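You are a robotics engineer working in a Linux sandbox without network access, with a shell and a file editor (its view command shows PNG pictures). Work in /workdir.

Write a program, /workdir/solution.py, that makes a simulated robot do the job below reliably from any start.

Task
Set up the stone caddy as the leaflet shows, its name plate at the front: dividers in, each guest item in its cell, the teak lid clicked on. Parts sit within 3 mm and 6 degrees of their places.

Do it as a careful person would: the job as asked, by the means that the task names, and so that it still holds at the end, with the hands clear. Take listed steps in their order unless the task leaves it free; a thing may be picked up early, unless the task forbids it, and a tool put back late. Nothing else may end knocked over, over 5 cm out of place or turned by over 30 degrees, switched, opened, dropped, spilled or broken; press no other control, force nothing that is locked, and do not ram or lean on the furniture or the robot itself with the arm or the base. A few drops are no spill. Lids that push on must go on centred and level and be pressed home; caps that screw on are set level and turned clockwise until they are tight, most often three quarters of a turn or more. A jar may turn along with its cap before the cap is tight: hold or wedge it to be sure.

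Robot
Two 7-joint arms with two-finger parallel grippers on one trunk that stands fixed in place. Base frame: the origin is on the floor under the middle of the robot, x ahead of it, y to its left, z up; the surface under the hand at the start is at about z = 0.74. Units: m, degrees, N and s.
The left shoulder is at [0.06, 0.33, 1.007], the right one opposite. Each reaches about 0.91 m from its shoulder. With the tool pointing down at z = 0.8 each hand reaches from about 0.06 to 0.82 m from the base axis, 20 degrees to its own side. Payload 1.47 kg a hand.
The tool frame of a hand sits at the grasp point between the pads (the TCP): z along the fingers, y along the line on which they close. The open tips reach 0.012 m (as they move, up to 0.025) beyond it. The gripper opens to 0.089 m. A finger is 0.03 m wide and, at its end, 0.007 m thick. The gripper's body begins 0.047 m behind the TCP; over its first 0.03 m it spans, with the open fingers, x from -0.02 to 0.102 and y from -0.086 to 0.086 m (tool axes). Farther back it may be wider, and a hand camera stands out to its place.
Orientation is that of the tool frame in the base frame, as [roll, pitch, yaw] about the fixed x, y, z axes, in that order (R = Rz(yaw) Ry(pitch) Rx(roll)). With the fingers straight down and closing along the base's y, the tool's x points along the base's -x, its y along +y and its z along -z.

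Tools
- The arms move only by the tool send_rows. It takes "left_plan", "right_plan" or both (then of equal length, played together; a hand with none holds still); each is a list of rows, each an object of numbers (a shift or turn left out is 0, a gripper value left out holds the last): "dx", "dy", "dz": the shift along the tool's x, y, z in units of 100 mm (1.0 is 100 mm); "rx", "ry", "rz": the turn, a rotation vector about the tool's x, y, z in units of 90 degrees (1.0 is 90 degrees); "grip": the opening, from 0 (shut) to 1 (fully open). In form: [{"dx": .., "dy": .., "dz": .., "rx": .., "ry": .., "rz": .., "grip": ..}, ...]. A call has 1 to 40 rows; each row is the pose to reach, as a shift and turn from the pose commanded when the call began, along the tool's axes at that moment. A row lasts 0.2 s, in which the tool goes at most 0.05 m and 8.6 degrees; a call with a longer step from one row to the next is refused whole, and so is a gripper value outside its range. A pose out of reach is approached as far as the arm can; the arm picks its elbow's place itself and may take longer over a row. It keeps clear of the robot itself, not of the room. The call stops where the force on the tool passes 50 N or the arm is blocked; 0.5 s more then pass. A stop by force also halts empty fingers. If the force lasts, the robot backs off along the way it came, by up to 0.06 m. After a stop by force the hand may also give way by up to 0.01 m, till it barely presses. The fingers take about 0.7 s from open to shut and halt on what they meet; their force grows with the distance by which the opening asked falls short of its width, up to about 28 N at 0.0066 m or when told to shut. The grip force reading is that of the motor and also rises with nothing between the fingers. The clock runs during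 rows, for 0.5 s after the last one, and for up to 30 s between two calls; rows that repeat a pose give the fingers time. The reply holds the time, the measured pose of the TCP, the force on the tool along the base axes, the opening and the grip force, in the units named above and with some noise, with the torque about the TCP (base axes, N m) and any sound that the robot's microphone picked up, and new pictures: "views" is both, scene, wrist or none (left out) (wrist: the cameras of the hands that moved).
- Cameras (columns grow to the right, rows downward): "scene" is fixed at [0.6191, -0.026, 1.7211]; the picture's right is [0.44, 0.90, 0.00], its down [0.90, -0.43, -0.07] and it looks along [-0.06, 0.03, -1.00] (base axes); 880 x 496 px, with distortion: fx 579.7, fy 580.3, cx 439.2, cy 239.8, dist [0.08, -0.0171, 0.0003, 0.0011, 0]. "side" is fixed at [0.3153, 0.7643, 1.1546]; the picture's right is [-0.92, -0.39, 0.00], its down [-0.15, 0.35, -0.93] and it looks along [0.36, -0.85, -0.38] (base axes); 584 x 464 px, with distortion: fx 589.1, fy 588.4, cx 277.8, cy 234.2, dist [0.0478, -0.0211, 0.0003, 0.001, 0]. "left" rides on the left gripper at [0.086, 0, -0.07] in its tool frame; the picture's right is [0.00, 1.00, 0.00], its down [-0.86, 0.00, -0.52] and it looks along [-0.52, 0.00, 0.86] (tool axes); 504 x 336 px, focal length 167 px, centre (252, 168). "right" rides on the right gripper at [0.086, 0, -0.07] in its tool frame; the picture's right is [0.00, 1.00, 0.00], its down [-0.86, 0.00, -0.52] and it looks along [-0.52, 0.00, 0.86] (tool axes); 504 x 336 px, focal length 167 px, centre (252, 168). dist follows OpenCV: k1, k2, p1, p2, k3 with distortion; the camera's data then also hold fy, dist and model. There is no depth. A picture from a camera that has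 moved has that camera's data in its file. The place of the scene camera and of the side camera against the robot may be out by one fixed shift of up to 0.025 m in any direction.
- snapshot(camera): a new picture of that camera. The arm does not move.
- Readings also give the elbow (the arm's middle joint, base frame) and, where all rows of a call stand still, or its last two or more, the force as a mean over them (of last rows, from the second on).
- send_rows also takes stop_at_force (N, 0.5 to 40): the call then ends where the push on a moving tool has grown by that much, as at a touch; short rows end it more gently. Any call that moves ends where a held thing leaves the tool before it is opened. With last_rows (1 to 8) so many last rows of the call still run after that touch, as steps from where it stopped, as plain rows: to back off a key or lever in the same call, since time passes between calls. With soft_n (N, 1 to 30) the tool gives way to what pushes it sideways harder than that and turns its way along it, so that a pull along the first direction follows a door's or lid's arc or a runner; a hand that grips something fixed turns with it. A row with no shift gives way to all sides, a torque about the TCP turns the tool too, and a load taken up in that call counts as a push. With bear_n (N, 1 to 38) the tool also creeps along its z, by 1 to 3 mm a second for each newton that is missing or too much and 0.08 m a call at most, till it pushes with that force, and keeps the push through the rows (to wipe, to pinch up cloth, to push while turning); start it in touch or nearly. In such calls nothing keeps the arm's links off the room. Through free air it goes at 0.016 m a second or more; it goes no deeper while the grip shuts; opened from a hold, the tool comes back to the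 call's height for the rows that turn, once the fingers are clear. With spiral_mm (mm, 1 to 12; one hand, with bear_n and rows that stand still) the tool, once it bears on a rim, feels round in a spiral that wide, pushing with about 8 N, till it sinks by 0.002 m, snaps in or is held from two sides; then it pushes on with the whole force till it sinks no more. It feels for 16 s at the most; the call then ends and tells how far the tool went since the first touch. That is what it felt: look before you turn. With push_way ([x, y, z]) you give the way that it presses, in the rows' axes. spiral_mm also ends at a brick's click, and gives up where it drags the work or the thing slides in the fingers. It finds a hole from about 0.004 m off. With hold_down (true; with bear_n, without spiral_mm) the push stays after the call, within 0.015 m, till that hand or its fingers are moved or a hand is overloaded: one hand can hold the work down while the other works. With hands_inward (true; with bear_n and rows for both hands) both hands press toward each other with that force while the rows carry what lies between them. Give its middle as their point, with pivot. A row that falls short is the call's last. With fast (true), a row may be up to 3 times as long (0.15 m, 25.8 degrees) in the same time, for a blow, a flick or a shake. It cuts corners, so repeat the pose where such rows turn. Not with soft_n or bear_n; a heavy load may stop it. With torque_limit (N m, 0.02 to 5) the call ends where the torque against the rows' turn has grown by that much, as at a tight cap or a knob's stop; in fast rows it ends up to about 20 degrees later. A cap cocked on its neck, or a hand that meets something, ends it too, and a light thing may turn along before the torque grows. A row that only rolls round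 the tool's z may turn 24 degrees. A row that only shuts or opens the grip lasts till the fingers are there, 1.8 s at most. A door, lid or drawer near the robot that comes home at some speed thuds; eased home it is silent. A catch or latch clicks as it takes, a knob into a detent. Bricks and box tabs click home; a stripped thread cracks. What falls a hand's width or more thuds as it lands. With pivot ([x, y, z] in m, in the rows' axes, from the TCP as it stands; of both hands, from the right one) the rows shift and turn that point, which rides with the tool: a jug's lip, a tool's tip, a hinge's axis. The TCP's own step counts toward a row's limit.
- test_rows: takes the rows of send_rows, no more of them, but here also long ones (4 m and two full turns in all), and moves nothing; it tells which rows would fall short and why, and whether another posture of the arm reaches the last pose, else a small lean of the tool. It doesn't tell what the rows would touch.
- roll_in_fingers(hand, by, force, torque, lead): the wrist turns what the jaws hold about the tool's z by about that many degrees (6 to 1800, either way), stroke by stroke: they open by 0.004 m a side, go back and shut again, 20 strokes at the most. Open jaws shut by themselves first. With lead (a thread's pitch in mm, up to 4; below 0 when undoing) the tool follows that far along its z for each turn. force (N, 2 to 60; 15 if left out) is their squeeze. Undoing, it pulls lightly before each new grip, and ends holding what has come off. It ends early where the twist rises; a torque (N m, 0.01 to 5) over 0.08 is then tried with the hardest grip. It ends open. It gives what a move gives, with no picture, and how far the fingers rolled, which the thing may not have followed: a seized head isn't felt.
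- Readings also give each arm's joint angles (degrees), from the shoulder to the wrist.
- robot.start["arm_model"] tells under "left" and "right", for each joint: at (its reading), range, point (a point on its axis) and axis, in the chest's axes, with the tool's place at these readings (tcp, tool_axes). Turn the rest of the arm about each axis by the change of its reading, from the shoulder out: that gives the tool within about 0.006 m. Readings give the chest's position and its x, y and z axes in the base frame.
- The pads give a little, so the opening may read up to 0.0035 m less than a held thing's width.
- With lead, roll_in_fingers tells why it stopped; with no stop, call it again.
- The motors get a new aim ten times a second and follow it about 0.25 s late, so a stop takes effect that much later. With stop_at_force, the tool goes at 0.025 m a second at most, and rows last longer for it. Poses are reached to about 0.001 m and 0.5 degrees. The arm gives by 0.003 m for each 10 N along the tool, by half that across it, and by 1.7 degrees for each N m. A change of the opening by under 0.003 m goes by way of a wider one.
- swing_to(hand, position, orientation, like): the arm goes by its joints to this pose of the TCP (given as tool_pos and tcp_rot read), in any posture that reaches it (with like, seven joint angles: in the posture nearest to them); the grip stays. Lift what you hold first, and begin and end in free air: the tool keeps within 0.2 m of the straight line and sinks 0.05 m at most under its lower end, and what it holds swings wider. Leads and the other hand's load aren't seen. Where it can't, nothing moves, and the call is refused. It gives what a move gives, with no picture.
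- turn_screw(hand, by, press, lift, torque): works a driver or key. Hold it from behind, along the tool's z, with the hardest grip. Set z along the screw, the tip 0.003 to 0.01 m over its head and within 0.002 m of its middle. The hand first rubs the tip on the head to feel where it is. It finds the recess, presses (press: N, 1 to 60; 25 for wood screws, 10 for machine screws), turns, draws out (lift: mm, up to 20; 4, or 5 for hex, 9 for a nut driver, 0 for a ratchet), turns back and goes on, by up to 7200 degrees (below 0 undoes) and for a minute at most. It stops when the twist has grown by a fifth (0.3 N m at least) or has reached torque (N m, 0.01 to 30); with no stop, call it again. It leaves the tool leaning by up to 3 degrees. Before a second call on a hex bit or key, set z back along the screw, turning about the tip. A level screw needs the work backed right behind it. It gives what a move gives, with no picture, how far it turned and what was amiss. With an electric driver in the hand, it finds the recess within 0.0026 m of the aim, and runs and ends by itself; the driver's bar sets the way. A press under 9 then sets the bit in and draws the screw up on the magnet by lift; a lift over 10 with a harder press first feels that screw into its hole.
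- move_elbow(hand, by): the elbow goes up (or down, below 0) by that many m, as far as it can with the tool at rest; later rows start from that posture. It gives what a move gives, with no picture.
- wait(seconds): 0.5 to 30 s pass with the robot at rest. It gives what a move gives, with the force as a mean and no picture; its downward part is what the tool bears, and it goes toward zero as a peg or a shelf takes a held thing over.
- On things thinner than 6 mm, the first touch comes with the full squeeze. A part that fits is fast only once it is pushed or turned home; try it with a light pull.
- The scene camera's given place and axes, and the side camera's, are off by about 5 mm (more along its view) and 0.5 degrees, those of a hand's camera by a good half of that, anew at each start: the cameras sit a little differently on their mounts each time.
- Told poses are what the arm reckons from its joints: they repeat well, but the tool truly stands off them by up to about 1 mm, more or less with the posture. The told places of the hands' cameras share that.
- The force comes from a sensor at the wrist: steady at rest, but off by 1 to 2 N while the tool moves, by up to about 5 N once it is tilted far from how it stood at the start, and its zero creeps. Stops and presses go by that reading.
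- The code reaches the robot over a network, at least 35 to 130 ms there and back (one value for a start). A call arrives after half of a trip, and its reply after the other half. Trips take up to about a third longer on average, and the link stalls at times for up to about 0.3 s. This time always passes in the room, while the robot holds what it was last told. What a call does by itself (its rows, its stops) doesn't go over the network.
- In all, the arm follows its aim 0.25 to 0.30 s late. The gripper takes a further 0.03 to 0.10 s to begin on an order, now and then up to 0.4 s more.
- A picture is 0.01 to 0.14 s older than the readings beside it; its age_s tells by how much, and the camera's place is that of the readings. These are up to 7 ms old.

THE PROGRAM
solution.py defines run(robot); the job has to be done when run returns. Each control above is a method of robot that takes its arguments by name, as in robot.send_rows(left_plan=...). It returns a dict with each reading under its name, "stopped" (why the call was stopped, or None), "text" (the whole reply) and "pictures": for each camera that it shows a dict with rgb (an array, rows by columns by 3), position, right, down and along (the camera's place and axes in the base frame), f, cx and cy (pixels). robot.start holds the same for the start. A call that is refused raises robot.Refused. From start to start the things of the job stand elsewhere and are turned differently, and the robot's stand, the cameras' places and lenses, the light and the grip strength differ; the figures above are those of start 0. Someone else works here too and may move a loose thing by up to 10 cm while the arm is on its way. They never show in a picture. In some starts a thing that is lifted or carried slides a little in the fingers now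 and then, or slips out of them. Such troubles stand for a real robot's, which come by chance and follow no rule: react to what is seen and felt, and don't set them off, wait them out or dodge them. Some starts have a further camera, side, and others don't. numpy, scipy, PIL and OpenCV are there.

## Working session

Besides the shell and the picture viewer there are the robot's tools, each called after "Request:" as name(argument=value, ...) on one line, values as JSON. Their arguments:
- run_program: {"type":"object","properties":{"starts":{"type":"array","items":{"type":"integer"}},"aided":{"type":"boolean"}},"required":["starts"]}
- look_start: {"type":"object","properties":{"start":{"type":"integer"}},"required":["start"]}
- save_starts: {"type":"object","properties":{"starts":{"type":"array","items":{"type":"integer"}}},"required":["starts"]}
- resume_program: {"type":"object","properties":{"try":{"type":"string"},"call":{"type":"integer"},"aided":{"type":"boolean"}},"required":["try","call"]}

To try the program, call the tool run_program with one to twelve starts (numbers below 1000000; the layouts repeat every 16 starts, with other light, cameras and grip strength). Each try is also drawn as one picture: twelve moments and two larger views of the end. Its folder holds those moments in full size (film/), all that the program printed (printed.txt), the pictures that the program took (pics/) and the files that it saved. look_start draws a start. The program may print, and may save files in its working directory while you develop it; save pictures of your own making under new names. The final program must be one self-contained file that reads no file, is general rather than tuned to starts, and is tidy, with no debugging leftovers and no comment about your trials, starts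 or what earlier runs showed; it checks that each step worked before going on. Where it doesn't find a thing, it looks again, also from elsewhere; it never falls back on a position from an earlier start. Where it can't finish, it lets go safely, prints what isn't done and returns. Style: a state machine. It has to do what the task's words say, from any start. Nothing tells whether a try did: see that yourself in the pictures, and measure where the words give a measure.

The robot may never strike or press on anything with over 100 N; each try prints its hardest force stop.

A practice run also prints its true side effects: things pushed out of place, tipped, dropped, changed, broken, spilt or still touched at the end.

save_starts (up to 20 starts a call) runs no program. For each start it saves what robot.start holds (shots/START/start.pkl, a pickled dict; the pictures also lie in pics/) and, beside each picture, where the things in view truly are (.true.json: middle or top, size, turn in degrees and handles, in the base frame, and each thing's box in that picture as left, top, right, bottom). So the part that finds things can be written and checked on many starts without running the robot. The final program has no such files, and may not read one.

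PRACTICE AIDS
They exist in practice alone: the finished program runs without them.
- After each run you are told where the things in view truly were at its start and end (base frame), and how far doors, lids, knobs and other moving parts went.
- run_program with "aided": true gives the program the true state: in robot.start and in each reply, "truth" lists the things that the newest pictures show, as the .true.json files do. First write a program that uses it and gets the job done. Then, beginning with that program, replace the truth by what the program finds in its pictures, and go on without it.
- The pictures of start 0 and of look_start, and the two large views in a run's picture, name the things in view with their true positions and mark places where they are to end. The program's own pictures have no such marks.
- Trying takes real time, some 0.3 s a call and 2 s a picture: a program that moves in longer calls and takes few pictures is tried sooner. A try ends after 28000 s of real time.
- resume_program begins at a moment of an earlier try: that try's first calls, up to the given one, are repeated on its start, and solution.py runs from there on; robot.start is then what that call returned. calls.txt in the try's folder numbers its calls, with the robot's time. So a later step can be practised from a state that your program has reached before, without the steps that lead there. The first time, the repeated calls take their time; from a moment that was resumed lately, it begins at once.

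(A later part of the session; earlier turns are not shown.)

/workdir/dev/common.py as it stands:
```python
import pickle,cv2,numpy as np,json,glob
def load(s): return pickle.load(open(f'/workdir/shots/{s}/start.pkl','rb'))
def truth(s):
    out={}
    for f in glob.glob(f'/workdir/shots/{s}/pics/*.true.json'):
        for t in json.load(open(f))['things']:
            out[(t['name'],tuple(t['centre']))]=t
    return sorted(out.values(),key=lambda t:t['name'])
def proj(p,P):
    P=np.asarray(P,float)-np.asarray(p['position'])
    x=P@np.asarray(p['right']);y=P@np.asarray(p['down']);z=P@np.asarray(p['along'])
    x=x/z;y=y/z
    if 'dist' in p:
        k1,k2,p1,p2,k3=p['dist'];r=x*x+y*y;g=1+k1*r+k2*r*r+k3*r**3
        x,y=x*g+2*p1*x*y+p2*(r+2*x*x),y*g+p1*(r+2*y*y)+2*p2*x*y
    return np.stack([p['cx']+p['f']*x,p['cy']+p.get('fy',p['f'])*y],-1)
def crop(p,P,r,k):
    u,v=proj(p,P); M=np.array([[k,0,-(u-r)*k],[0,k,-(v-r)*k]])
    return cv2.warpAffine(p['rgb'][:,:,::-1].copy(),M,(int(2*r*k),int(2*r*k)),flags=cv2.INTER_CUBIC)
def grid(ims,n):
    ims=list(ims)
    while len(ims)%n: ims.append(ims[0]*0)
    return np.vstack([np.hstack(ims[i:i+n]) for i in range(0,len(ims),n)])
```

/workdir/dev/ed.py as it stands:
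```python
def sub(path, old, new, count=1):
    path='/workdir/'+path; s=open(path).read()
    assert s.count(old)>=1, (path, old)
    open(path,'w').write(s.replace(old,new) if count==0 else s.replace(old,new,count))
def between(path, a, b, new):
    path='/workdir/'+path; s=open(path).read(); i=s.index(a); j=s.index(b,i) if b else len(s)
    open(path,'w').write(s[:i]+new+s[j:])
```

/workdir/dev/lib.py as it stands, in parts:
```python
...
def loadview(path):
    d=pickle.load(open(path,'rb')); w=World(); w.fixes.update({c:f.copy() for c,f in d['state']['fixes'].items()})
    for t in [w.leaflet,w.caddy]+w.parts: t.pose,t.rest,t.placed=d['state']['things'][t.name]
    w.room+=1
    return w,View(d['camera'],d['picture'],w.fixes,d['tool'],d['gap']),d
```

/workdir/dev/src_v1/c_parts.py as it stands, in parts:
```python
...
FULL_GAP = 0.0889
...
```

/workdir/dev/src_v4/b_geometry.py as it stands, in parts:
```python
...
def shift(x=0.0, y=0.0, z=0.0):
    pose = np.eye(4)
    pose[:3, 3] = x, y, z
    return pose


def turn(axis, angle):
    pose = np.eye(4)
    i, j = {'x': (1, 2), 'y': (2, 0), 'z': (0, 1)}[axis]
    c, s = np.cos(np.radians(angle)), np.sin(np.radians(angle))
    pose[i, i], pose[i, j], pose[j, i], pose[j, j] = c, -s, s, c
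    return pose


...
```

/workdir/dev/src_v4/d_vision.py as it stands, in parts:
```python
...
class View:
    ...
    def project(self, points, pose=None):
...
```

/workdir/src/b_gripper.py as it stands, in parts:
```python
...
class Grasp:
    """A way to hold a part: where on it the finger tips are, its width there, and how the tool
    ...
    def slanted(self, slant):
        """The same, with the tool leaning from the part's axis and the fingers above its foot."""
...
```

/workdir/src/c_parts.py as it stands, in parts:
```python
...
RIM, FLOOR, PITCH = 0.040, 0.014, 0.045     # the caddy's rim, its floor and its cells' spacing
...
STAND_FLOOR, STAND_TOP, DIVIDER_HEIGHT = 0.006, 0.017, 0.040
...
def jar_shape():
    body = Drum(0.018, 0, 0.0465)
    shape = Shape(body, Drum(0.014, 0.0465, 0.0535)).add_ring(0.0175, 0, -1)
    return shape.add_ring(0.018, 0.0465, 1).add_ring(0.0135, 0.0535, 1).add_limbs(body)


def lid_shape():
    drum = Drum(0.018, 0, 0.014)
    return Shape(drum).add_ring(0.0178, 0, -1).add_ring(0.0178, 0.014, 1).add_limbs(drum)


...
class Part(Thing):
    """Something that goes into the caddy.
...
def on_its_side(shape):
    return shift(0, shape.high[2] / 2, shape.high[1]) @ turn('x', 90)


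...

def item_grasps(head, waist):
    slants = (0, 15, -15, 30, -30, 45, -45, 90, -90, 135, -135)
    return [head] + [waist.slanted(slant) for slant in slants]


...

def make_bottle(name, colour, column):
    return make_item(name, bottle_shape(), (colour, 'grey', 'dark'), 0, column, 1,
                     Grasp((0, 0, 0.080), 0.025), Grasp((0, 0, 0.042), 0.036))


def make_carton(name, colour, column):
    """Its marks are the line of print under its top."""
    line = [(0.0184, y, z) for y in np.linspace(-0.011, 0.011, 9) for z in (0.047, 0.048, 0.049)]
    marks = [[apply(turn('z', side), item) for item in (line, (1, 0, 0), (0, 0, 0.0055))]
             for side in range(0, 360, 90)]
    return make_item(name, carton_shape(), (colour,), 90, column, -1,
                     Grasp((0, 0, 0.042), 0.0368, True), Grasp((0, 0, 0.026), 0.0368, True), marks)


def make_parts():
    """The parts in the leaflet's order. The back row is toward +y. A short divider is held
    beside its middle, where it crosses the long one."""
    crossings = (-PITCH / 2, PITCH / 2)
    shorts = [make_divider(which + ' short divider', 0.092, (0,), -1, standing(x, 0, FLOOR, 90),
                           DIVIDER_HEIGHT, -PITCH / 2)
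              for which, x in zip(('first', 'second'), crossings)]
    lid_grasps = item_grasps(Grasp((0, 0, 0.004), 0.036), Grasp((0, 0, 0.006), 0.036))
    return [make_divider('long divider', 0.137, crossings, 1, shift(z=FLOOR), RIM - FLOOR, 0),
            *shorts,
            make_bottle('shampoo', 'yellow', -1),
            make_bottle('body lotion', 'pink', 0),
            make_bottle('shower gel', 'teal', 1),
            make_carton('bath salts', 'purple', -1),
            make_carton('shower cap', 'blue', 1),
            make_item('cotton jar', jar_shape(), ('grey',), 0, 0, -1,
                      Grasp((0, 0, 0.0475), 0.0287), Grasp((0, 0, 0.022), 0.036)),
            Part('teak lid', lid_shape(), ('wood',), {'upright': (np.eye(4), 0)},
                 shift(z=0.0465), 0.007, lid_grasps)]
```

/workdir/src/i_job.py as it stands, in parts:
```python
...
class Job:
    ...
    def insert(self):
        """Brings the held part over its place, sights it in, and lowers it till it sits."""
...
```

```bash
cd /workdir; cat src/i_job.py
```

```text
# ---------------------------------------------------------------------------------------------
# The job
# ---------------------------------------------------------------------------------------------

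class Job:
    """The state machine. Each state is a method that returns the next state, or raises a
    Setback, which leads to the state recover."""

    MOST_ATTEMPTS = 30      # picks and setbacks, for any one part

    def __init__(self, robot):
        self.robot, self.world = robot, World()
        self.hands = [Hand(robot, 'left', 1), Hand(robot, 'right', -1)]
        self.scene = None                   # the newest view of the fixed camera
        self.hand, self.part, self.grasp = self.hands[0], None, None
        self.errand = None                  # the state for which the held part was taken
        self.way = []                       # the poses through which the caddy is to slide
        self.caddy_set = None               # where the caddy was found fit to be filled
        self.attempts = collections.Counter()
        self.fumbles = 0                    # setbacks since the held part was taken

    def run(self):
        state = self.survey
        while state:
            try:
                state = state()
            except (Setback, self.robot.Refused) as setback:
                print('Setback:', setback)
                self.attempts[self.part] += 1
                state = self.recover
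            if state and self.attempts[self.part] > self.MOST_ATTEMPTS:
                state = self.give_up

    # The states that see and decide

    def survey(self):
        """With the arms out of the way, sees where everything is."""
        for hand in self.hands:
            self.withdraw(hand)
        self.scene = self.snapshot('scene')
        self.world.survey(self.scene)
        if self.world.caddy.pose is None:
            return self.search
        return self.choose if self.world.front_known else self.read_plate

    def search(self):
        """Looks from elsewhere for what the fixed camera doesn't show. A part that isn't on the
        table may lie on the caddy."""
        world = self.world
        thing = world.caddy if world.caddy.pose is None else self.part
        for view in self.other_views():
            if world.find(view, thing):
                return self.choose if world.front_known else self.read_plate
        if thing is self.part and thing.fell_near is None:
            thing.lose(world.caddy.middle)
        raise Setback('the %s is not to be seen' % thing.name)

    def read_plate(self):
        """Looks at the caddy's long sides from close by, to learn which has the name plate.
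        If it shows on neither, the caddy is turned, so that its far side can be seen better."""
        world, caddy = self.world, self.world.caddy
        hand = self.nearest(caddy.middle)
        near_side = caddy.pose[:3, 1] * -np.sign(caddy.pose[0, 1])
        view = self.view_from(hand, caddy.middle + (0, 0, 0.13), bearing(near_side) + 45)
        world.measure_caddy([view], not world.fixes[hand.name].any())
        world.align_scene(self.scene)
        front = -near_side
        for side, askew in ((near_side, 0), (-near_side, 0), (near_side, 40), (near_side, -40)):
            place = caddy.middle + apply(turn('z', askew), side * 0.07) + (0, 0, 0.11)
            if world.plate_shows(self.view_from(hand, place, bearing(side) + askew), side):
                front, world.front_known = side, True
                break
        caddy.pose = caddy.pose @ turn('z', 180 * (caddy.pose[:3, 1] @ front > 0))
        return self.survey if world.front_known else self.choose

    def choose(self):
        """Decides what is to be done next, and by which hand."""
        state = self.next_step()
        needs_camera = state in (self.examine, self.pick_to_shift, self.pick_to_insert)
        return self.calibrate if needs_camera and not self.hand.calibrated else state

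    def calibrate(self):
        """Views the caddy from all round, to learn how the hand's camera sits on its mount."""
        world, hand, caddy = self.world, self.hand, self.world.caddy
        yaws = sorted((yaw_of(caddy.pose) + 45 + 90 * i for i in range(4)),
                      key=lambda yaw: hand.roll(pointing_down(*caddy.middle, yaw)))
        views = [self.view_from(hand, caddy.middle + (0, 0, 0.085), yaw) for yaw in yaws]
        world.measure_caddy(views, True)
        if not any(hand.calibrated for hand in self.hands):
            world.align_scene(self.scene)
        hand.calibrated = True
        return self.choose

    def examine(self):
        """Looks from three sides at a part that has fallen, to learn how it lies."""
        world, hand, part = self.world, self.hand, self.part
        spot = world.likely_spot(self.scene, part)
        ahead = bearing(spot - hand.shoulder) + 20 * (self.attempts[part] % 3 - 1)
        views = [self.view_from(hand, spot + (0, 0, 0.09), ahead + yaw) for yaw in (-110, 0, 110)]
        part.pose = None
        if part is world.loose()[0] and not self.way and world.sits(views, part):
            return self.press if part is world.lid else self.tick_off
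        if not world.locate(views, part, spot):
            self.attempts[part] += 1
            part.looked.append(spot)
            return self.search
        return self.choose

    # The states that handle things

    def slide(self):
        """Takes the caddy by a wall, and slides it over the table."""
        world, caddy, way, start = self.world, self.world.caddy, self.way, self.way[0]
        self.attempts[None] += 1
        while len(way) > 1:
            hand, grip, count = plan_wall_grip(world, self.hands, way)
            self.travel(hand, hand.drawn_in(shift(z=0.07) @ caddy.pose @ grip), 0.036)
            world.measure_caddy([hand.look(world.fixes)], not world.fixes[hand.name].any())
            if length((caddy.pose - way[0])[:3, 3]) > 0.012:
                raise Setback('the caddy is not where it was')
            hand.follow([shift(z=0.03) @ caddy.pose @ grip], 0.02)
            if hand.feel(caddy.pose @ grip, 6, 0.005):
                raise Setback('the fingers met something beside the wall of the caddy')
            hand.grip(0)
            try:
                if abs(hand.gap - WALL) < 0.004:
                    hand.follow([pose @ grip for pose in way[1:count]], 0.015, rest=2)
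                if abs(hand.gap - WALL) > 0.004:
                    raise Setback('the fingers lost the wall of the caddy')
                moved = hand.pose @ inverse(grip)
                world.move_caddy(standing(*moved[:2, 3], TABLE, yaw_of(moved)))
            finally:
                hand.grip(0.03)
                hand.follow([hand.drawn_in(shift(z=0.05) @ hand.aim)])
            way = way[count - 1:]
        self.way, self.caddy_set = [], caddy.middle
        if length((way[0] - start)[:2, 3]) > 0.05:
            for hand in self.hands:
                hand.calibrated = False
        return self.survey

    def pick_to_shift(self):
        """Takes a part that is in the way, out of a serving hand's reach, or fallen."""
        self.attempts[self.part] += 1
        self.errand = self.put_right
        self.take(self.part.grasps)
        return self.errand

    def put_right(self):
        """A divider goes from hand to hand till one has it by a grasp that stands."""
        return self.hand_over if self.part.is_divider and not self.grasp.stands else self.set_down

    def drag(self):
        """Moves a part that the fingers can't get round away from what it lies on or against."""
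        part = self.part
        self.attempts[part] += 1
        hand, tool, gap, stroke = plan_drag(self.world, self.hands, part)
        part.tried.append(tips_of(tool, gap))
        self.travel(hand, shift(z=0.03) @ tool, gap)
        bears = hand.feel(shift(z=-0.008 if gap else 0) @ tool, 4, 0.002)
        hand.feel(shift(*stroke - (0, 0, 0.001 * bears)) @ hand.aim, 10 if bears else 5)
        log('dragged', part.name, gap * 1000, bears, stroke * 1000, (hand.pose - tool)[:3, 3] * 1000, hand.load[0])
        part.lose(part.middle + (hand.pose - tool)[:3, 3])
        hand.follow([hand.drawn_in(shift(*unit(stroke) * -0.003 + (0, 0, 0.04)) @ hand.aim)], 0.01)
        return self.survey

    def hand_over(self):
        """Passes the held divider to the other hand."""
        world, giver, part = self.world, self.hand, self.part
        taker = self.hands[self.hands.index(giver) - 1]
        meeting, grasp, taking = plan_meeting(giver, taker)
        self.travel(giver, meeting)
        tool = giver.pose @ taking
        taker.follow(plan_route(world, taker, tool @ shift(z=-0.08), 0.035), opening=0.035)
        taker.follow([tool @ shift(z=-0.03)], 0.02)
        if not taker.feel(tool, 4):
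            taker.grip(grasp.shut)
        log('taker', taker.gap * 1000, taker.load[0], 'slant', grasp.slant)
        if not grasp.holds(taker.gap):
            taker.grip(0.035)
            taker.follow([tool @ shift(z=-0.08)], 0.02)
            raise Setback('the %s hand missed the %s' % (taker.name, part.name))
        self.let_go(0.008, 0.08)
        self.now_holds(taker, grasp, inverse(grasp.pose))
        return self.put_right

    def set_down(self):
        """Puts the held part on a free spot of the table, upright if the grasp allows."""
        world, hand, part = self.world, self.hand, self.part
        servers = serving(self.hands, self.way[-1] if self.way else world.caddy.pose)
        spot = plan_spot(world, hand, part, self.grasp, servers, self.way)
        tool = spot @ inverse(hand.hold)
        self.travel(hand, shift(z=0.016) @ tool)
        hand.feel(shift(z=-0.006) @ tool, 3, 0.002)
        self.let_go(0.008)
        part.pose, part.rest = spot, 'upright' if self.grasp.stands else 'fallen'
        if part.in_doubt:
            part.fell_near = part.middle
        return self.survey

    def pick_to_insert(self):
        self.attempts[self.part] += 1
        self.errand = self.insert
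        self.take([self.part.head])
        return self.errand

    def insert(self):
        """Brings the held part over its place, sights it in, and lowers it till it sits."""
        world, hand, part = self.world, self.hand, self.part
        spin = plan_insertion(world, hand, part)
        above = shift(z=part.entry + 0.014) @ world.place_of(part) @ spin @ inverse(hand.hold)
        while not part.is_divider and world.hidden([(above @ hand.hold)[:3, 3]],
                                                   apply(above, CAMERA_MOUNT))[0]:
            above = shift(z=0.005) @ above
        self.travel(hand, hand.drawn_in(above))
        world.sight_in(hand.look(world.fixes), hand)
        seat = world.place_of(part) @ spin @ inverse(hand.hold)
        hand.settle(shift(z=part.entry + 0.008) @ seat)
        if not self.lower(seat):
            hand.follow([shift(z=part.entry + 0.014) @ seat], 0.01)
            raise Setback('the %s does not go home' % part.name)
        self.let_go(0.0013 if part is world.lid else PLAY)
        return self.check

    def check(self):
        """Looks whether the part, let go, sits at its place."""
        world, hand, part = self.world, self.hand, self.part
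        hand.follow([hand.drawn_in(shift(z=0.02) @ hand.aim)])
        if not world.sits([hand.look(world.fixes)], part):
            part.lose(part.middle)
            raise Setback('the %s does not sit at its place' % part.name)
        return self.press if part is world.lid else self.tick_off

    def press(self):
        """Presses on the lid with the finger tips, harder and harder, till it has snapped home and
        bears a firm push."""
        hand, lid = self.hand, self.part
        top = pointing_down(*apply(lid.pose, (0, 0, lid.top + tip_reach(0))), yaw_of(hand.aim))
        self.travel(hand, shift(z=0.012) @ top, 0)
        if hand.feel(shift(z=-0.004) @ top, 2.5, 0.0015):
            touch = hand.aim
            for depth in np.arange(0.002, 0.02, 0.002):
                if depth > 0.011 and self.snapped() or not hand.send([shift(z=-depth) @ touch] * 2):
                    break
                log('press', depth * 1000, (hand.pose - top)[:3, 3] * 1000, hand.load[0])
        hand.follow([shift(z=0.02) @ top], 0.01)
        if not self.snapped():
            lid.lose(lid.middle)
            raise Setback('the lid does not click')
        return self.tick_off

    def tick_off(self):
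        self.part.placed = True
        return self.survey

    def recover(self):
        """Goes on after a setback: with the part if it is still held, else from a new survey.
        Every second time the part is put down instead, to be looked at and taken afresh."""
        hand, part = self.hand, self.hand.held
        if part:
            hand.grip(self.grasp.shut)
            if self.grasp.holds(hand.gap):
                self.fumbles += 1
                if self.fumbles % 2:
                    return self.errand
                part.in_doubt = True
                return self.set_down
            hand.held = None
            part.lose(hand.pose[:3, 3])
        return self.survey

    def finish(self):
        """With the hands away, makes sure that the items all show in their cells."""
        for self.part in self.world.missing(self.scene):
            self.part.lose(self.part.middle)
            raise Setback('the %s is not in its cell' % self.part.name)
        print('The caddy is set up.')

    def give_up(self):
        """Puts down what is held, draws the hands back, and tells what is left."""
        hand, self.part = self.hand, self.hand.held
        with contextlib.suppress(Setback, self.robot.Refused):
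            if hand.held:
                self.set_down()
        with contextlib.suppress(Setback, self.robot.Refused):
            if hand.held:
                hand.feel(shift(z=TABLE - hand.aim[2, 3]) @ hand.aim, 3)
                self.let_go(0.008)
            for hand in self.hands:
                self.withdraw(hand)
        left = [part.name for part in self.world.loose()]
        print('Not done:', ', '.join(left or ['the name plate is not at the front']))

    # Decisions, moves and looks that the states are made of

    def next_step(self):
        """Fallen parts are looked at first; then the caddy is set, and the next part goes in."""
        world, caddy = self.world, self.world.caddy
        for self.part in world.loose():
            if self.part.fell_near is not None:
                self.hand = self.nearest(self.part.fell_near)
                return self.examine
        self.part = None
        if (self.caddy_set is None or length(caddy.middle - self.caddy_set) > 0.02
                or abs(wrap(yaw_of(caddy.pose) - FRONT_YAW)) > 4
                or not serving(self.hands, caddy.pose)):
            self.way, blockers = plan_slide(world, self.hands)
            if blockers:
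                return self.step_to_shift(blockers[0])
            if self.way:
                return self.slide
            self.caddy_set = caddy.middle
        if not world.loose():
            return self.finish
        self.part = part = world.loose()[0]
        if part.pose is None:
            return self.search
        plan = plan_pick(world, serving(self.hands, caddy.pose), part, part.pose, [part.head])
        if plan is None or part.rest == 'astray':
            return self.step_to_shift(part)
        self.hand = plan[0]
        return self.pick_to_insert

    def step_to_shift(self, part):
        """A part that no hand can take is freed of a neighbour, or else dragged out."""
        self.part = part
        plan = plan_pick(self.world, self.hands, part, part.pose, part.grasps)
        if plan is None:
            other = hemming(self.world, self.hands, part)
            plan = other and plan_pick(self.world, self.hands, other, other.pose, other.grasps)
            if plan is None:
                return self.drag
            self.part = other
        self.hand = plan[0]
        return self.pick_to_shift

    def nearest(self, place):
        return min(self.hands, key=lambda hand: length(place - hand.shoulder))

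    def snapped(self):
        return any('snap' in hand.sounds for hand in self.hands)

    def travel(self, hand, goal, opening=None):
        for other in self.hands:
            if other is not hand:
                self.withdraw(other)
        hand.follow(plan_route(self.world, hand, goal, opening), opening=opening, rest=1)

    def withdraw(self, hand):
        if not hand.parked:
            roll = hand.wound()
            if hand.pose[2, 3] < 0.95 or abs(roll) > 120:
                x, y, _ = hand.shoulder + unit((hand.pose[:3, 3] - hand.shoulder) * (1, 1, 0)) * 0.4
                goal = pointing_down(x, y, 1.0, hand.azimuth(hand.pose) + np.clip(roll, -110, 110))
                hand.follow(plan_route(self.world, hand, goal, None))
            hand.park()

    def snapshot(self, camera):
        picture = self.robot.snapshot(camera=camera)['pictures'][camera]
        return View(camera, picture, self.world.fixes)

    def view_from(self, hand, place, yaw):
        """A picture from about this place, or from as much higher as keeps the hand clear."""
        x, y, z = place
        roll = np.clip(hand.roll(pointing_down(x, y, z, yaw)), 5 - MOST_ROLL, MOST_ROLL - 5)
        yaw, skin = bearing(np.array(place) - hand.shoulder) + roll, gripper_points(FULL_GAP)
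        while self.world.clearance(apply(hand.drawn_in(pointing_down(x, y, z, yaw)), skin)) < 0.016:
            x, z = x - 0.004, z + 0.006
        self.travel(hand, hand.drawn_in(pointing_down(x, y, z, yaw)), FULL_GAP)
        return hand.look(self.world.fixes)

    def other_views(self):
        """Views of the table by each hand in turn, taken as they are asked for."""
        for hand, (x, y, yaw) in itertools.product(self.hands, ((0.6, 0.1, 90), (0.5, 0.25, -90))):
            yield self.view_from(hand, (x, y * hand.side, 0.98), yaw * hand.side)

    def take(self, grasps):
        """Looks at the part from one side and from close above, then takes it and lifts it."""
        world, hand, part = self.world, self.hand, self.part

        def plan():
            found = plan_pick(world, [hand], part, part.pose, grasps)
            if found is None:
                raise Setback('the %s hand cannot take the %s' % (hand.name, part.name))
            return found[1:]

        grasp, part.pose, play = plan()
        tool, top = part.pose @ grasp.pose, apply(part.pose, part.shape.corners)[:, 2].max()
        roll = hand.roll(tool)
        yaw = hand.azimuth(tool) + roll - np.copysign(60, roll)
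        views = [self.view_from(hand, (*part.middle[:2], top + 0.055), yaw)]
        world.refine(views, part)
        grasp, part.pose, play = plan()
        tool, opening = part.pose @ grasp.pose, grasp.width + 2 * play
        back = (top + 0.008 - apply(tool, (0, 0, tip_reach(grasp.width)))[2]) / -tool[2, 2]
        self.travel(hand, hand.drawn_in(tool @ shift(z=-back - 0.02)), opening)
        hand.follow([hand.drawn_in(tool @ shift(z=-back))], 0.02, rest=1)
        world.refine(views + [hand.look(world.fixes)], part)
        tool = part.pose @ grasp.pose
        hand.follow([hand.drawn_in(tool @ shift(z=-back))])
        part.tried.append(tips_of(tool, grasp.width))
        if hand.feel(tool, 5, 0.005):
            hand.follow([hand.aim @ shift(z=-back)])
            part.fell_near = part.middle
            raise Setback('the fingers met something beside the %s' % part.name)
        hand.follow([tool], rest=1)
        hold = inverse(grasp.pose)
        hold[[0, 2], 3] = (inverse(hand.pose) @ part.pose)[[0, 2], 3]
        hand.grip(grasp.shut)
        log('grip', part.name, hand.gap * 1000, hand.reply[hand.name + '_grip_force'], 'slant', grasp.slant, 'lean', lean_of(tool @ DOWN), 'play', play * 1000)
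        if not grasp.holds(hand.gap):
            hand.grip(opening)
            hand.follow([hand.aim @ shift(z=-back)])
            raise Setback('the fingers missed the %s' % part.name)
        self.now_holds(hand, grasp, hold)
        hand.follow([shift(z=0.015) @ hand.aim], 0.005)

    def now_holds(self, hand, grasp, hold):
        self.hand, self.grasp, self.fumbles = hand, grasp, 0
        hand.held, hand.hold = self.part, hold
        self.part.pose, self.part.held, self.part.tried = None, True, []
        for either in self.hands:
            either.sounds = ''

    def lower(self, seat):
        """Lowers the held part gently. Where it catches, edges away from the touch and goes on.
        Tells whether the tool came down to the seat."""
        hand, part = self.hand, self.part
        free = hand.load
        for _ in range(8):
            hand.feel(shift(z=seat[2, 3] - 0.004 - hand.aim[2, 3]) @ hand.aim, 2.5, 0.0015)
            height = hand.pose[2, 3] - seat[2, 3]
            log('lower', part.name, 'at', untwist(inverse(seat) @ hand.pose)[:3] * 1000, np.degrees(untwist(inverse(seat) @ hand.pose)[3:]))
            if not self.grasp.holds(hand.gap):
                raise Setback('the %s has slipped out' % part.name)
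            if height < 0.002:
                return True
            hand.follow([shift(z=-0.0012) @ hand.aim], rest=2)
            force, torque = (hand.load - free) @ hand.pose[:3, :3]
            log('   push', untwist(inverse(seat) @ hand.pose)[:3] * 1000, force, torque)
            if force[2] > -0.7:
                continue
            if height < min(0.012, part.entry / 2):
                return True
            step = np.clip(0.0004 * force[:2], -0.0006, 0.0006)
            if not part.is_divider:     # a high touch is on a divider, a low one on the rim
                outward = self.world.caddy.pose[:3, :2] @ np.sign(part.home[:2, 3])
                step += (0.0007 if height > 0.036 else -0.0007) * outward @ hand.pose[:3, :2]
            elif abs(force[1]) < -0.7 * force[2]:       # the torque tells which end touches
                touch = -torque[1] / force[2] - hand.hold[0, 3]
                step[0] -= 0.0007 * np.sign(touch) * (abs(touch) > 0.025)
            hand.follow([shift(z=0.003) @ hand.aim @ shift(*step)], rest=2)
        return False

    def let_go(self, play, away=0.02):
        """Opens the fingers, and draws them back till they are so far away from the part."""
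        hand, part = self.hand, self.hand.held
        part.pose, part.held, hand.held = hand.pose @ hand.hold, False, None
        depth = tip_reach(self.grasp.width) - apply(hand.hold, part.shape.corners)[:, 2].min()
        hand.grip(self.grasp.width + 2 * play)
        hand.follow([hand.drawn_in(hand.aim @ shift(z=-depth - away))], 0.01)


def run(robot):
    Job(robot).run()
```

```bash
cd /workdir; cat dev/dbg.py dev/tort.py dev/lib.py dev/show.sh dev/build.sh; tail -30 runs/027_start22/log.txt | cut -c1-220; echo; tail -30 runs/027_start25/log.txt | cut -c1-220
```

```text
# ---- development hooks ----
import pickle, time, os, traceback
_LOG = open('log.txt', 'w')
_T = [0.0]
def _fmt(a):
    if isinstance(a, (float, np.floating)): return '%.2f' % a
    if isinstance(a, np.ndarray): return '[' + ' '.join('%.2f' % x for x in a.ravel()) + ']'
    return str(a)
def log(*a):
    if a[0] == 'merit' and (a[3] is None or a[3] > 0.72): return
    _LOG.write('%.0f #%d ' % (_T[0], _N[0]) + ' '.join(map(_fmt, a)) + '\n'); _LOG.flush()
_N = [0]
_fit0 = fit
_F = [0]
def fit(sightings, hiders=(), reaches=(4, 3, 2, 1.5), camera_spread=None):
    v0 = sightings[0][0]
    _fit0(sightings, hiders, reaches, camera_spread)
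    if v0.tool is not None and len(sightings) != 3:
        m = [(v, e, *find_edges(v, e.shape, e.frame(v) @ e.pose, e.colours, list(hiders), 1.5)[:4]) for v, es in sightings for e in es]
        _F[0] += 1
        os.makedirs('fits', exist_ok=True)
        ims = []
        for view, _ in sightings[:4]:
            k = 2
            im = cv2.resize(view.rgb[:, :, ::-1].astype(np.uint8), None, fx=k, fy=k, interpolation=cv2.INTER_CUBIC)
            for v, e, pts, pix, nrm, _ in m:
                if v is not view: continue
                pose = e.frame(v) @ e.pose
                for q in v.project(apply(pose, e.shape.edges(apply(inverse(pose), v.pose[:3, 3]))[0])):
                    cv2.circle(im, tuple(np.int32(np.round((q + .5) * k - .5))), 0, (0, 0, 255), -1)
                if len(pts):
                    miss = ((v.project(apply(pose, pts)) - pix) * nrm).sum(1)
                    for q, d in zip(pix, miss):
                        cv2.circle(im, tuple(np.int32(np.round((q + .5) * k - .5))), 1, (0, 255, 0) if abs(d) < .8 else (0, 255, 255), -1)
            ims.append(im[60:600, 204:804])
        cv2.imwrite('fits/%03d_%d.jpg' % (_N[0], _F[0]), np.hstack(ims))
_view0 = View.__init__
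def _view(self, camera, picture, *a, **k):
    _view0(self, camera, picture, *a, **k); self.picture = picture
    os.makedirs('views', exist_ok=True)
    w = _JOB[0].world if _JOB else None
    state = w and dict(fixes={c: f.copy() for c, f in w.fixes.items()}, things={t.name: (t.pose, t.rest, getattr(t, 'placed', False)) for t in [w.leaflet, w.caddy] + w.parts}, held={h.name: (h.held and h.held.name, h.hold) for h in _JOB[0].hands})
    if _TR[0] and w:
        for h in _JOB[0].hands:
            if h.held and h.name == camera:
                mid = apply(h.pose @ h.hold, h.held.shape.middle)
                ts = [t for t in _TR[0] if h.held.name.replace('first ', '').replace('second ', '') in t['name']]
                if ts:
                    t = min(ts, key=lambda t: length(mid - t['centre']))
                    log('  true-hold', (np.array(t['centre']) - mid) @ h.pose[:3, :3] * 1000, 'tilt', t['tilt'])
    if _TR[0] and w and camera == 'scene':
        for th in w.known(w.leaflet):
            nm = th.name.replace('first ', '').replace('second ', '')
            ts = [t for t in _TR[0] if nm in t['name']]
            if ts:
                t = min(ts, key=lambda t: length(th.middle - t['centre']))
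                if length(th.middle - t['centre']) > 0.006 or t['tilt'] > 2: log('  TRUE', th.name, (np.array(t['centre']) - th.middle) * 1000, 'tilt', t['tilt'])
        for th in w.parts:
            if th.pose is None: log('  TRUE missing', th.name, [(t['centre'], t['yaw'], t['tilt']) for t in _TR[0] if th.name.replace('first ', '').replace('second ', '') in t['name']]) if w.front_known else None
    pickle.dump(dict(camera=camera, picture=picture, tool=self.tool, gap=self.gap, state=state, truth=_TR[0]), open('views/%03d.pkl' % _N[0], 'wb'))
View.__init__ = _view
_JOB, _TR = [], [None]
def _inject(robot, k): return robot.send_rows(**k)
class _Spy:
    def __init__(s, r): s.r = r; s.start = r.start; s.Refused = r.Refused
    def __getattr__(s, n):
        def call(**k):
            _N[0] += 1
            r = _inject(s.r, k) if n == 'send_rows' else getattr(s.r, n)(**k)
            _T[0] = r.get('t', _T[0]); _TR[0] = r.get('truth')
            snd = {k: v for k, v in r.items() if not k.startswith(('left_', 'right_', 'chest')) and k not in ('t', 'text', 'pictures', 'truth', 'stopped') and 'allow a turn' not in k and 'stopped in' not in k and k != 'taken'}
            if r.get('stopped') and 'as much as was asked' not in r['stopped'] or snd: log('  !', n, r.get('stopped'), snd)
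            return r
        return call
def _traced(name):
    f = getattr(Job, name)
    def g(self, *a):
        t = time.process_time()
        log('>', name, self.part and self.part.name, self.hand and self.hand.name)
        if name in ('choose',): pickle.dump((self.world.fixes, self.world.room, {t.name: (t.pose, t.rest, getattr(t, 'placed', False)) for t in [self.world.leaflet, self.world.caddy] + self.world.parts}, [h.calibrated for h in self.hands], self.caddy_set), open('views/state%03d.pkl' % _N[0], 'wb'))
        try: return f(self, *a)
        except Exception as e:
            log('  EXC', repr(e)); raise
    setattr(Job, name, g)
for _n, _f in list(vars(Job).items()):
    if callable(_f) and _f.__code__.co_argcount == 1 and _n not in ('run', 'snapped', 'next_step', 'other_views', 'tick_off'): _traced(_n)
def run(robot):
    job = Job(_Spy(robot)); _JOB.append(job); t = time.process_time()
    if os.path.exists('/workdir/dev/resume.pkl'):
        fixes, job.world.room, things, cal, job.caddy_set = pickle.load(open('/workdir/dev/resume.pkl', 'rb'))
        job.world.fixes.update(fixes); job.world.front_known = True
        for th in [job.world.leaflet, job.world.caddy] + job.world.parts: th.pose, th.rest, th.placed = things[th.name]
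        for h, c in zip(job.hands, cal): h.calibrated = c
    try: job.run()
    except Exception: log(traceback.format_exc()); raise
    log('cpu', time.process_time() - t)

# ---- repeated injected drops ----
_RNG = np.random.default_rng(int.from_bytes(os.urandom(4), 'big'))
_COUNT = collections.Counter()
_DROP = [None]
_TIMES = lambda part: 3 if part.is_divider else 0
_LAST = 'second short divider'
_travel0 = Job.travel
def _travel(self, hand, goal, opening=None):
    part = hand.held
    if part and self.errand == self.insert and _COUNT[part.name] < _TIMES(part) and self.grasp is part.head:
        w = self.world
        for other in self.hands:
            if other is not hand: self.withdraw(other)
        where = 'stand' if part.is_divider and _RNG.random() < 0.5 else 'caddy'
        for _ in range(200):
            heading = apply(turn('z', _RNG.uniform(0, 360)), (0.025, 0, 0))
            if where == 'stand':
                pose = w.stand.pose @ standing(_RNG.uniform(-.04, .04), _RNG.uniform(-.075, .075), _RNG.uniform(.03, .1), _RNG.normal(0, 20) + 180 * _RNG.integers(2))
                tool = pose @ inverse(hand.hold)
            else:
                tool = shift(*_RNG.uniform(-.07, .07, 2), _RNG.uniform(0, .04)) @ goal @ turn('z', _RNG.normal(0, 15))
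            way = [shift(*heading * s * _RNG.choice([0, 1])) @ tool for s in (-1,)] + [tool] * 1
            way = [way[0], tool, shift(*(tool - way[0])[:3, 3]) @ tool]
            skin = np.vstack([gripper_points(0.05), apply(hand.hold, part.shape.skin)])
            if all(map(hand.reaches, way)) and w.clearance(swept(way, skin)) > 0.008: break
        _travel0(self, hand, way[0])
        _COUNT[part.name] += 1
        _DROP[0] = 0, hand.gap
        hand.send(way + way[-1:] * 2)
        log('INJECTED drop', part.name, 'over', where, 'attempts before', self.attempts[part])
        self.attempts[part] = 0
        self.robot.wait(seconds=1.0)
        raise Setback('injected drop of the ' + part.name)
    _travel0(self, hand, goal, opening)
Job.travel = _travel
def _inject(robot, k):
    if _DROP[0]:
        (row, gap), _DROP[0] = _DROP[0], None
        for r in (k.get('left_plan') or k.get('right_plan'))[row:]: r['grip'] = (gap + 0.014) / FULL_GAP
    return robot.send_rows(**k)
Job.MOST_ATTEMPTS = 12
_tick0 = Job.tick_off
def _tick(self):
    log('DONE', self.part.name, 'attempts', self.attempts[self.part])
    state = _tick0(self)
    return state if self.part.name != _LAST else self.give_up
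Job.tick_off = _tick
import glob,pickle,json
exec(''.join(open(f).read() for f in sorted(glob.glob('/workdir/src/[a-y]_*.py'))))
from common import load,truth,grid
def told_tool(d,h):
    T=shift(*d[h+'_tool_pos']);T[:3,:3]=Rotation.from_euler('xyz',d[h+'_tcp_rot'],degrees=True).as_matrix();return T
def overlay(view,matches,k=3,box=None,extra=()):
    im=cv2.resize(view.rgb[:,:,::-1].astype(np.uint8),None,fx=k,fy=k,interpolation=cv2.INTER_CUBIC)
    allp=[]
    for v,e,pts,pix,nrm,_ in matches:
        if v is not view: continue
        pose=e.frame(v)@e.pose
        P=e.shape.edges(apply(inverse(pose),v.pose[:3,3]))[0]
        for q in v.project(apply(pose,P)): cv2.circle(im,tuple(np.int32(np.round((q+.5)*k-.5))),1,(0,0,255),-1)
        if len(pts)==0: continue
        miss=((v.project(apply(pose,pts))-pix)*nrm).sum(1)
        for q,m in zip(pix,miss): cv2.circle(im,tuple(np.int32(np.round((q+.5)*k-.5))),1,(0,255,0) if abs(m)<.8 else (0,255,255),-1)
        if e.colours!=('finger',): allp.append(pix)
    if box and allp:
        c=(np.vstack(allp).min(0)+np.vstack(allp).max(0))/2*k
        im=cv2.warpAffine(im,np.array([[1,0,-int(c[0]-box/2)],[0,1,-int(c[1]-box/2)]],float),(box,box))
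    return im
def misses(matches):
    return [((v.project(apply(e.frame(v)@e.pose,pts))-pix)*nrm).sum(1) for v,e,pts,pix,nrm,_ in matches]
NM={'shampoo':'guest shampoo bottle','body lotion':'guest body lotion bottle','shower gel':'guest shower gel bottle','bath salts':'bath salts box','shower cap':'shower cap box','cotton jar':'cotton jar','teak lid':'teak lid','long divider':'long divider','first short divider':'short divider','second short divider':'short divider','caddy':'stone caddy'}
def outline(v,things,col=(0,255,0)):
    im=v.rgb[:,:,::-1].astype(np.uint8).copy()
    for th in things:
        mask,win=v.silhouette(th.shape,th.pose); full=np.zeros(v.size,np.uint8); full[win]=mask
        cv2.drawContours(im,cv2.findContours(full,0,1)[0],-1,col,1)
    return im
def surveyed(pic,T):
    w=World(); v=View('scene',pic,w.fixes); w.survey(v)
    t=[t for t in T if t['name']=='stone caddy'][0]; P=standing(*t['centre'][:2],TABLE,t['yaw'])
    v.fixes['scene'][:3]=-v.told[:3,:3].T@(w.caddy.pose[:3,3]-P[:3,3])
    fit([(v,[Estimate(w.caddy.shape,w.caddy.colours,P,np.zeros(6))])],camera_spread=(.02,.02,.015,.5,.5,.5))
    for th in w.known(): th.pose=None
    w.caddy.pose=P; w.survey(v); w.chart_room(v); w.front_known=True
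    return w,v
def log(*a): print(*[np.round(x,2) if isinstance(x,(float,np.ndarray)) else x for x in a])
class Fake:
    def __init__(s): s.start=load(0)
def hands(): return [Hand(Fake(),'left',1),Hand(Fake(),'right',-1)]
def true_world(s):
    T=truth(s); w,v=surveyed(load(s)['pictures']['scene'],T); return w,v
def loadview(path):
    d=pickle.load(open(path,'rb')); w=World(); w.fixes.update({c:f.copy() for c,f in d['state']['fixes'].items()})
    for t in [w.leaflet,w.caddy]+w.parts: t.pose,t.rest,t.placed=d['state']['things'][t.name]
    w.room+=1
    return w,View(d['camera'],d['picture'],w.fixes,d['tool'],d['gap']),d
#!/bin/bash
# show.sh run from to [more grep -v patterns]
grep -v -e ' find ' -e ' merit scene' -e '> survey' -e '> choose' -e '> check' -e '> recover' /workdir/runs/$1/log.txt | awk -v a=$2 -v b=$3 '$1>=a && $1<=b' | awk '/ locate /{n++; if(n>2) next} !/ locate /{n=0} {print}' | sed 's/the commanded pose is now the measured one//; s/first short divider/S1/g; s/second short divider/S2/g; s/long divider/L/g' | cut -c1-165
#!/bin/bash
# usage: build.sh [extra dev files]
cd /workdir && cat src/[a-y]_*.py "$@" > solution.py && python -c "compile(open('solution.py').read(),'s','exec')"
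71 #23 find scene body lotion fallen 0.59 0.24 [588.71 -147.06 757.99]
71 #23 find scene shower gel upright 0.61 0.82 [762.47 -15.04 740.01]
71 #23 find scene bath salts upright 0.90 0.91 [442.31 40.10 740.00]
71 #23 find scene bath salts fallen 0.64 0.29 [403.04 37.01 758.40]
71 #23 find scene shower cap upright 0.90 0.93 [556.06 -116.73 740.00]
71 #23 find scene shower cap fallen 0.68 0.25 [522.98 -132.96 758.41]
71 #23 find scene cotton jar upright 0.90 0.73 [695.93 -290.22 740.00]
71 #23 find scene cotton jar fallen 0.72 0.26 [695.89 -265.50 758.00]
71 #23 find scene cotton jar fallen 0.71 0.27 [695.03 -319.59 758.00]
71 #23 find scene teak lid upright 0.82 0.98 [499.20 -36.14 740.00]
81 #25 refine teak lid merit 0.88 share 0.99 88 climb [1.00 -3.00] moved [0.69 -1.03] 0.00 at [499.90 -37.17]
88 #28 refine teak lid merit 0.91 share 0.92 144 climb [0.00 0.00] moved [-0.12 -0.11] 0.00 at [499.78 -37.28]
92 #32 grip teak lid 35.90 14.00 slant 45.00 lean 45.00 play 12.00
106 #38   ! send_rows None {'heard': 'thud'}
107 #39 > recover teak lid right
108 #40 > survey teak lid right
117 #43   TRUE missing teak lid [([0.42, -0.122, 0.758], -35.0, 90)]
117 #43 merit scene long divider 0.58
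117 #43 merit scene shower gel 0.61
117 #43 find scene teak lid upright 0.60 0.53 [415.82 -123.36 740.00]
117 #43 > examine teak lid right
136 #50 locate teak lid astray 1.00 0.91 244 [420.30 -121.41 758.08] z [-0.58 -0.81 0.01]
136 #50 locate teak lid astray 1.00 0.91 244 [420.30 -121.41 758.08] z [0.58 0.81 -0.01]
136 #50 locate teak lid astray 0.99 0.92 246 [420.30 -121.41 758.10] z [-0.58 -0.81 0.01]
136 #50 locate teak lid astray 0.99 0.91 245 [420.30 -121.42 758.10] z [0.58 0.81 -0.01]
136 #50 locate teak lid astray 0.99 0.91 245 [420.30 -121.42 758.09] z [-0.58 -0.81 0.01]
136 #50 locate teak lid astray 0.99 0.91 245 [420.30 -121.42 758.09] z [0.58 0.81 -0.01]
136 #50    marks 0.00 0.00
159 #57 > give_up teak lid right
167 #59 cpu 24.21

74 #23 find scene body lotion fallen 0.67 0.40 [737.21 -159.94 758.01]
74 #23 find scene body lotion fallen 0.66 0.33 [796.72 -204.64 758.00]
74 #23 find scene shower gel upright 0.68 0.91 [494.22 -74.92 740.00]
74 #23 find scene bath salts upright 0.92 0.94 [509.65 -185.76 740.00]
74 #23 find scene bath salts fallen 0.72 0.26 [484.78 -167.36 758.39]
74 #23 find scene shower cap upright 0.90 0.95 [623.08 80.69 740.00]
74 #23 find scene shower cap fallen 0.67 0.25 [596.03 88.65 758.40]
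74 #23 find scene cotton jar upright 0.93 0.82 [647.81 -306.45 740.00]
74 #23 find scene cotton jar fallen 0.75 0.40 [630.85 -284.31 758.00]
74 #23 find scene cotton jar fallen 0.75 0.32 [661.64 -325.23 757.99]
74 #23 find scene teak lid upright 0.88 0.96 [531.28 68.82 740.00]
87 #26 refine teak lid merit 0.85 share 0.92 88 climb [-3.00 0.00] moved [-0.75 0.72] 0.00 at [530.53 69.54]
94 #29 refine teak lid merit 0.90 share 0.88 144 climb [0.00 0.00] moved [-0.39 0.20] 0.00 at [530.14 69.74]
98 #33 grip teak lid 36.00 21.60 slant 45.00 lean 45.00 play 12.00
114 #39   ! send_rows None {'heard': 'thud'}
115 #40 > recover teak lid left
116 #41 > survey teak lid left
124 #44   TRUE missing teak lid [([0.437, 0.065, 0.747], 39.0, 0)]
124 #44 merit scene shower gel 0.67
124 #44 find scene teak lid upright 0.87 1.00 [436.72 64.92 740.00]
124 #44 > examine teak lid left
148 #52 locate teak lid upright 0.98 0.96 261 [437.60 65.86 747.34] z [-0.00 0.00 1.00]
148 #52 locate teak lid astray 0.97 0.97 261 [437.61 65.83 747.61] z [-0.04 -0.00 1.00]
148 #52 locate teak lid astray 0.97 0.97 261 [437.61 65.83 747.61] z [0.04 0.00 -1.00]
148 #52 locate teak lid astray 0.98 0.95 264 [437.59 65.89 747.58] z [-0.02 0.01 -1.00]
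148 #52 locate teak lid astray 0.98 0.95 264 [437.59 65.89 747.58] z [0.02 -0.01 1.00]
148 #52 locate teak lid astray 0.98 0.95 264 [437.61 65.82 747.61] z [-0.05 0.01 1.00]
148 #52    marks 0.00 0.00
170 #59 > give_up teak lid left
177 #61 cpu 24.61
```

```bash
cd /workdir/dev; cat > t21.py <<'E'
from lib import *
rows=[]
for run,ns in (('027_start22',(46,48,50,53,55,57)),('027_start25',(48,50,52,55,57,59))):
    ims=[]
    for n in ns:
        w,v,d=loadview('/workdir/runs/%s/views/%03d.pkl'%(run,n))
        t=[t for t in d['truth'] if 'lid' in t['name']]
        print(run,n,t and (t[0]['centre'],t[0]['tilt'],t[0]['yaw']))
        c=v.project(np.array([t[0]['centre']]))[0]
        k=3
        im=cv2.warpAffine(v.rgb[:,:,::-1].astype(np.uint8),np.array([[k,0,150-c[0]*k],[0,k,150-c[1]*k]]),(300,300),flags=cv2.INTER_CUBIC)
        ims.append(im)
    rows.append(np.hstack(ims))
cv2.imwrite('out/a.png',np.vstack(rows))
E
python t21.py
```

```text
027_start22 46 ([0.42, -0.122, 0.758], 90, -35.0)
027_start22 48 ([0.42, -0.122, 0.758], 90, -35.0)
027_start22 50 ([0.42, -0.122, 0.758], 90, -35.0)
027_start22 53 ([0.42, -0.122, 0.758], 90, -35.0)
027_start22 55 ([0.42, -0.122, 0.758], 90, -35.0)
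027_start22 57 ([0.42, -0.122, 0.758], 90, -35.0)
027_start25 48 ([0.437, 0.065, 0.747], 0, 39.0)
027_start25 50 ([0.437, 0.065, 0.747], 0, 39.0)
027_start25 52 ([0.437, 0.065, 0.747], 0, 39.0)
027_start25 55 ([0.437, 0.065, 0.747], 0, 39.0)
027_start25 57 ([0.437, 0.065, 0.747], 0, 39.0)
027_start25 59 ([0.437, 0.065, 0.747], 0, 39.0)
```

View /workdir/dev/out/a.png

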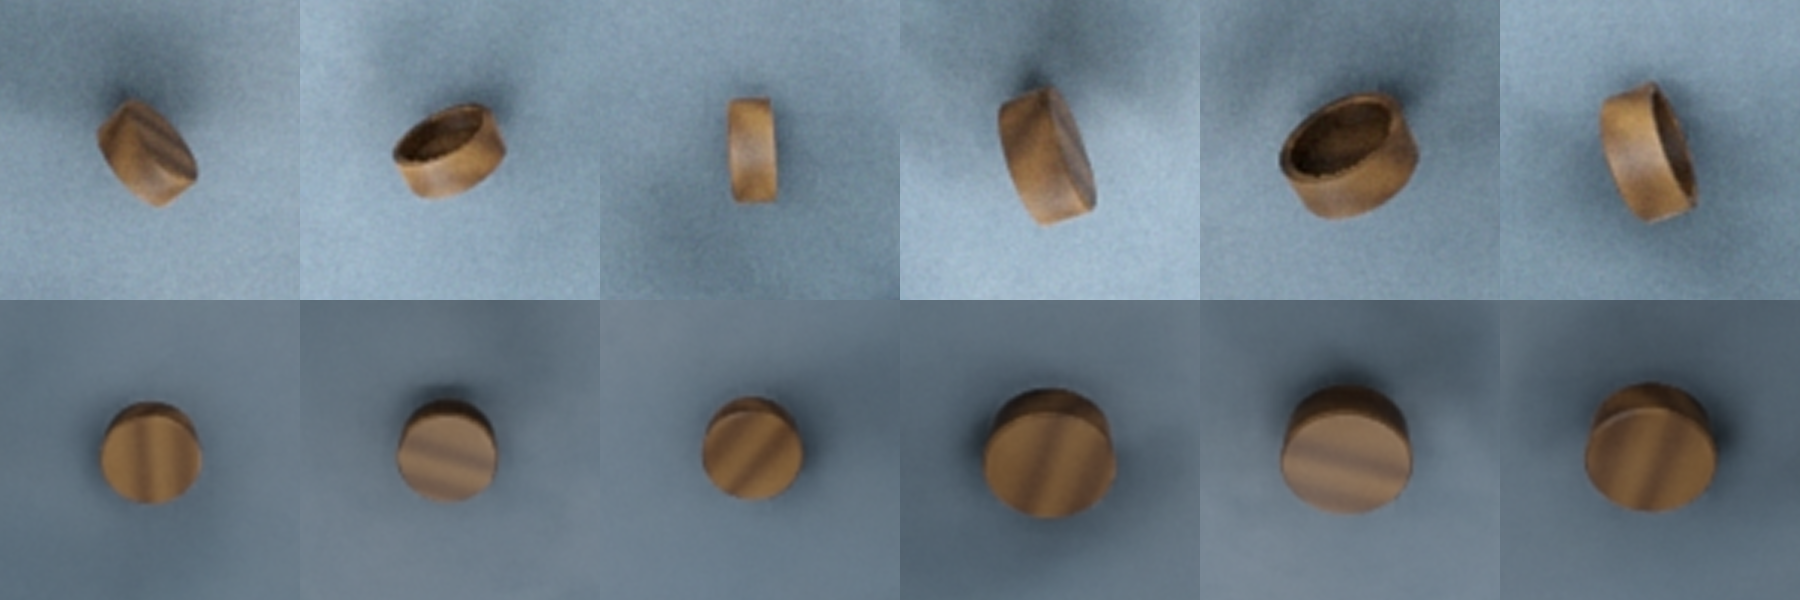

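```bash
cd /workdir; cat dev/ed.py; python - <<'E'
import sys; sys.path.insert(0,'dev')
from ed import *
between('src/c_parts.py','def item_grasps(head, waist):','def make_bottle(','''def cell(column, row):
    return shift(column * PITCH, row * PITCH / 2, FLOOR)


def make_item(name, shape, colours, period, home, head, waist, marks=(), entry=DIVIDER_HEIGHT):
    """An item can be taken by its waist from above, from the side and from below; if it is short
    enough, also from end to end."""
    rests = {'upright': (np.eye(4), period), 'fallen': (on_its_side(shape), 180 if period else 360)}
    size = shape.high[2]
    slants = (0, 15, -15, 30, -30, 45, -45, 90, -90, 135, -135)
    grasps = [head] + [waist.slanted(slant, size) for slant in slants]
    if size < FULL_GAP - 0.024:
        grasps += [Grasp((0, 0.004, size / 2), size, waist.gentle, turn('x', -90) @ turn('z', spin))
                   for spin in (0, 180)]
    return Part(name, shape, colours, rests, home, entry, grasps, marks)


''')
sub('src/c_parts.py',"(colour, 'grey', 'dark'), 0, column, 1,","(colour, 'grey', 'dark'), 0, cell(column, 1),")
sub('src/c_parts.py',"(colour,), 90, column, -1,","(colour,), 90, cell(column, -1),")
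sub('src/c_parts.py','''def make_parts():''','''def make_jar():
    return make_item('cotton jar', jar_shape(), ('grey',), 0, cell(0, -1),
                     Grasp((0, 0, 0.0475), 0.0287), Grasp((0, 0, 0.022), 0.036))


def make_lid():
    """Its mark is the rim round its hollow underside."""
    out = np.array([turn('z', angle)[:3, 0] for angle in range(0, 360, 10)])
    return make_item('teak lid', lid_shape(), ('wood',), 0, shift(z=0.0465),
                     Grasp((0, 0, 0.004), 0.036), Grasp((0, 0, 0.006), 0.036),
                     [(out * 0.0165, (0, 0, -1), out * 0.0035)], 0.007)


def make_parts():''')
sub('src/c_parts.py','''    lid_grasps = item_grasps(Grasp((0, 0, 0.004), 0.036), Grasp((0, 0, 0.006), 0.036))
''','')
between('src/c_parts.py',"            make_item('cotton jar', jar_shape(), ('grey',), 0, 0, -1,","lid_grasps)]","            make_jar(),\n            make_")
E
tail -22 src/c_parts.py
```

```text
def sub(path, old, new, count=1):
    path='/workdir/'+path; s=open(path).read()
    assert s.count(old)>=1, (path, old)
    open(path,'w').write(s.replace(old,new) if count==0 else s.replace(old,new,count))
def between(path, a, b, new):
    path='/workdir/'+path; s=open(path).read(); i=s.index(a); j=s.index(b,i) if b else len(s)
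    open(path,'w').write(s[:i]+new+s[j:])
    out = np.array([turn('z', angle)[:3, 0] for angle in range(0, 360, 10)])
    return make_item('teak lid', lid_shape(), ('wood',), 0, shift(z=0.0465),
                     Grasp((0, 0, 0.004), 0.036), Grasp((0, 0, 0.006), 0.036),
                     [(out * 0.0165, (0, 0, -1), out * 0.0035)], 0.007)


def make_parts():
    """The parts in the leaflet's order. The back row is toward +y. A short divider is held
    beside its middle, where it crosses the long one."""
    crossings = (-PITCH / 2, PITCH / 2)
    shorts = [make_divider(which + ' short divider', 0.092, (0,), -1, standing(x, 0, FLOOR, 90),
                           DIVIDER_HEIGHT, -PITCH / 2)
              for which, x in zip(('first', 'second'), crossings)]
    return [make_divider('long divider', 0.137, crossings, 1, shift(z=FLOOR), RIM - FLOOR, 0),
            *shorts,
            make_bottle('shampoo', 'yellow', -1),
            make_bottle('body lotion', 'pink', 0),
            make_bottle('shower gel', 'teal', 1),
            make_carton('bath salts', 'purple', -1),
            make_carton('shower cap', 'blue', 1),
            make_jar(),
            make_lid_grasps)]
```

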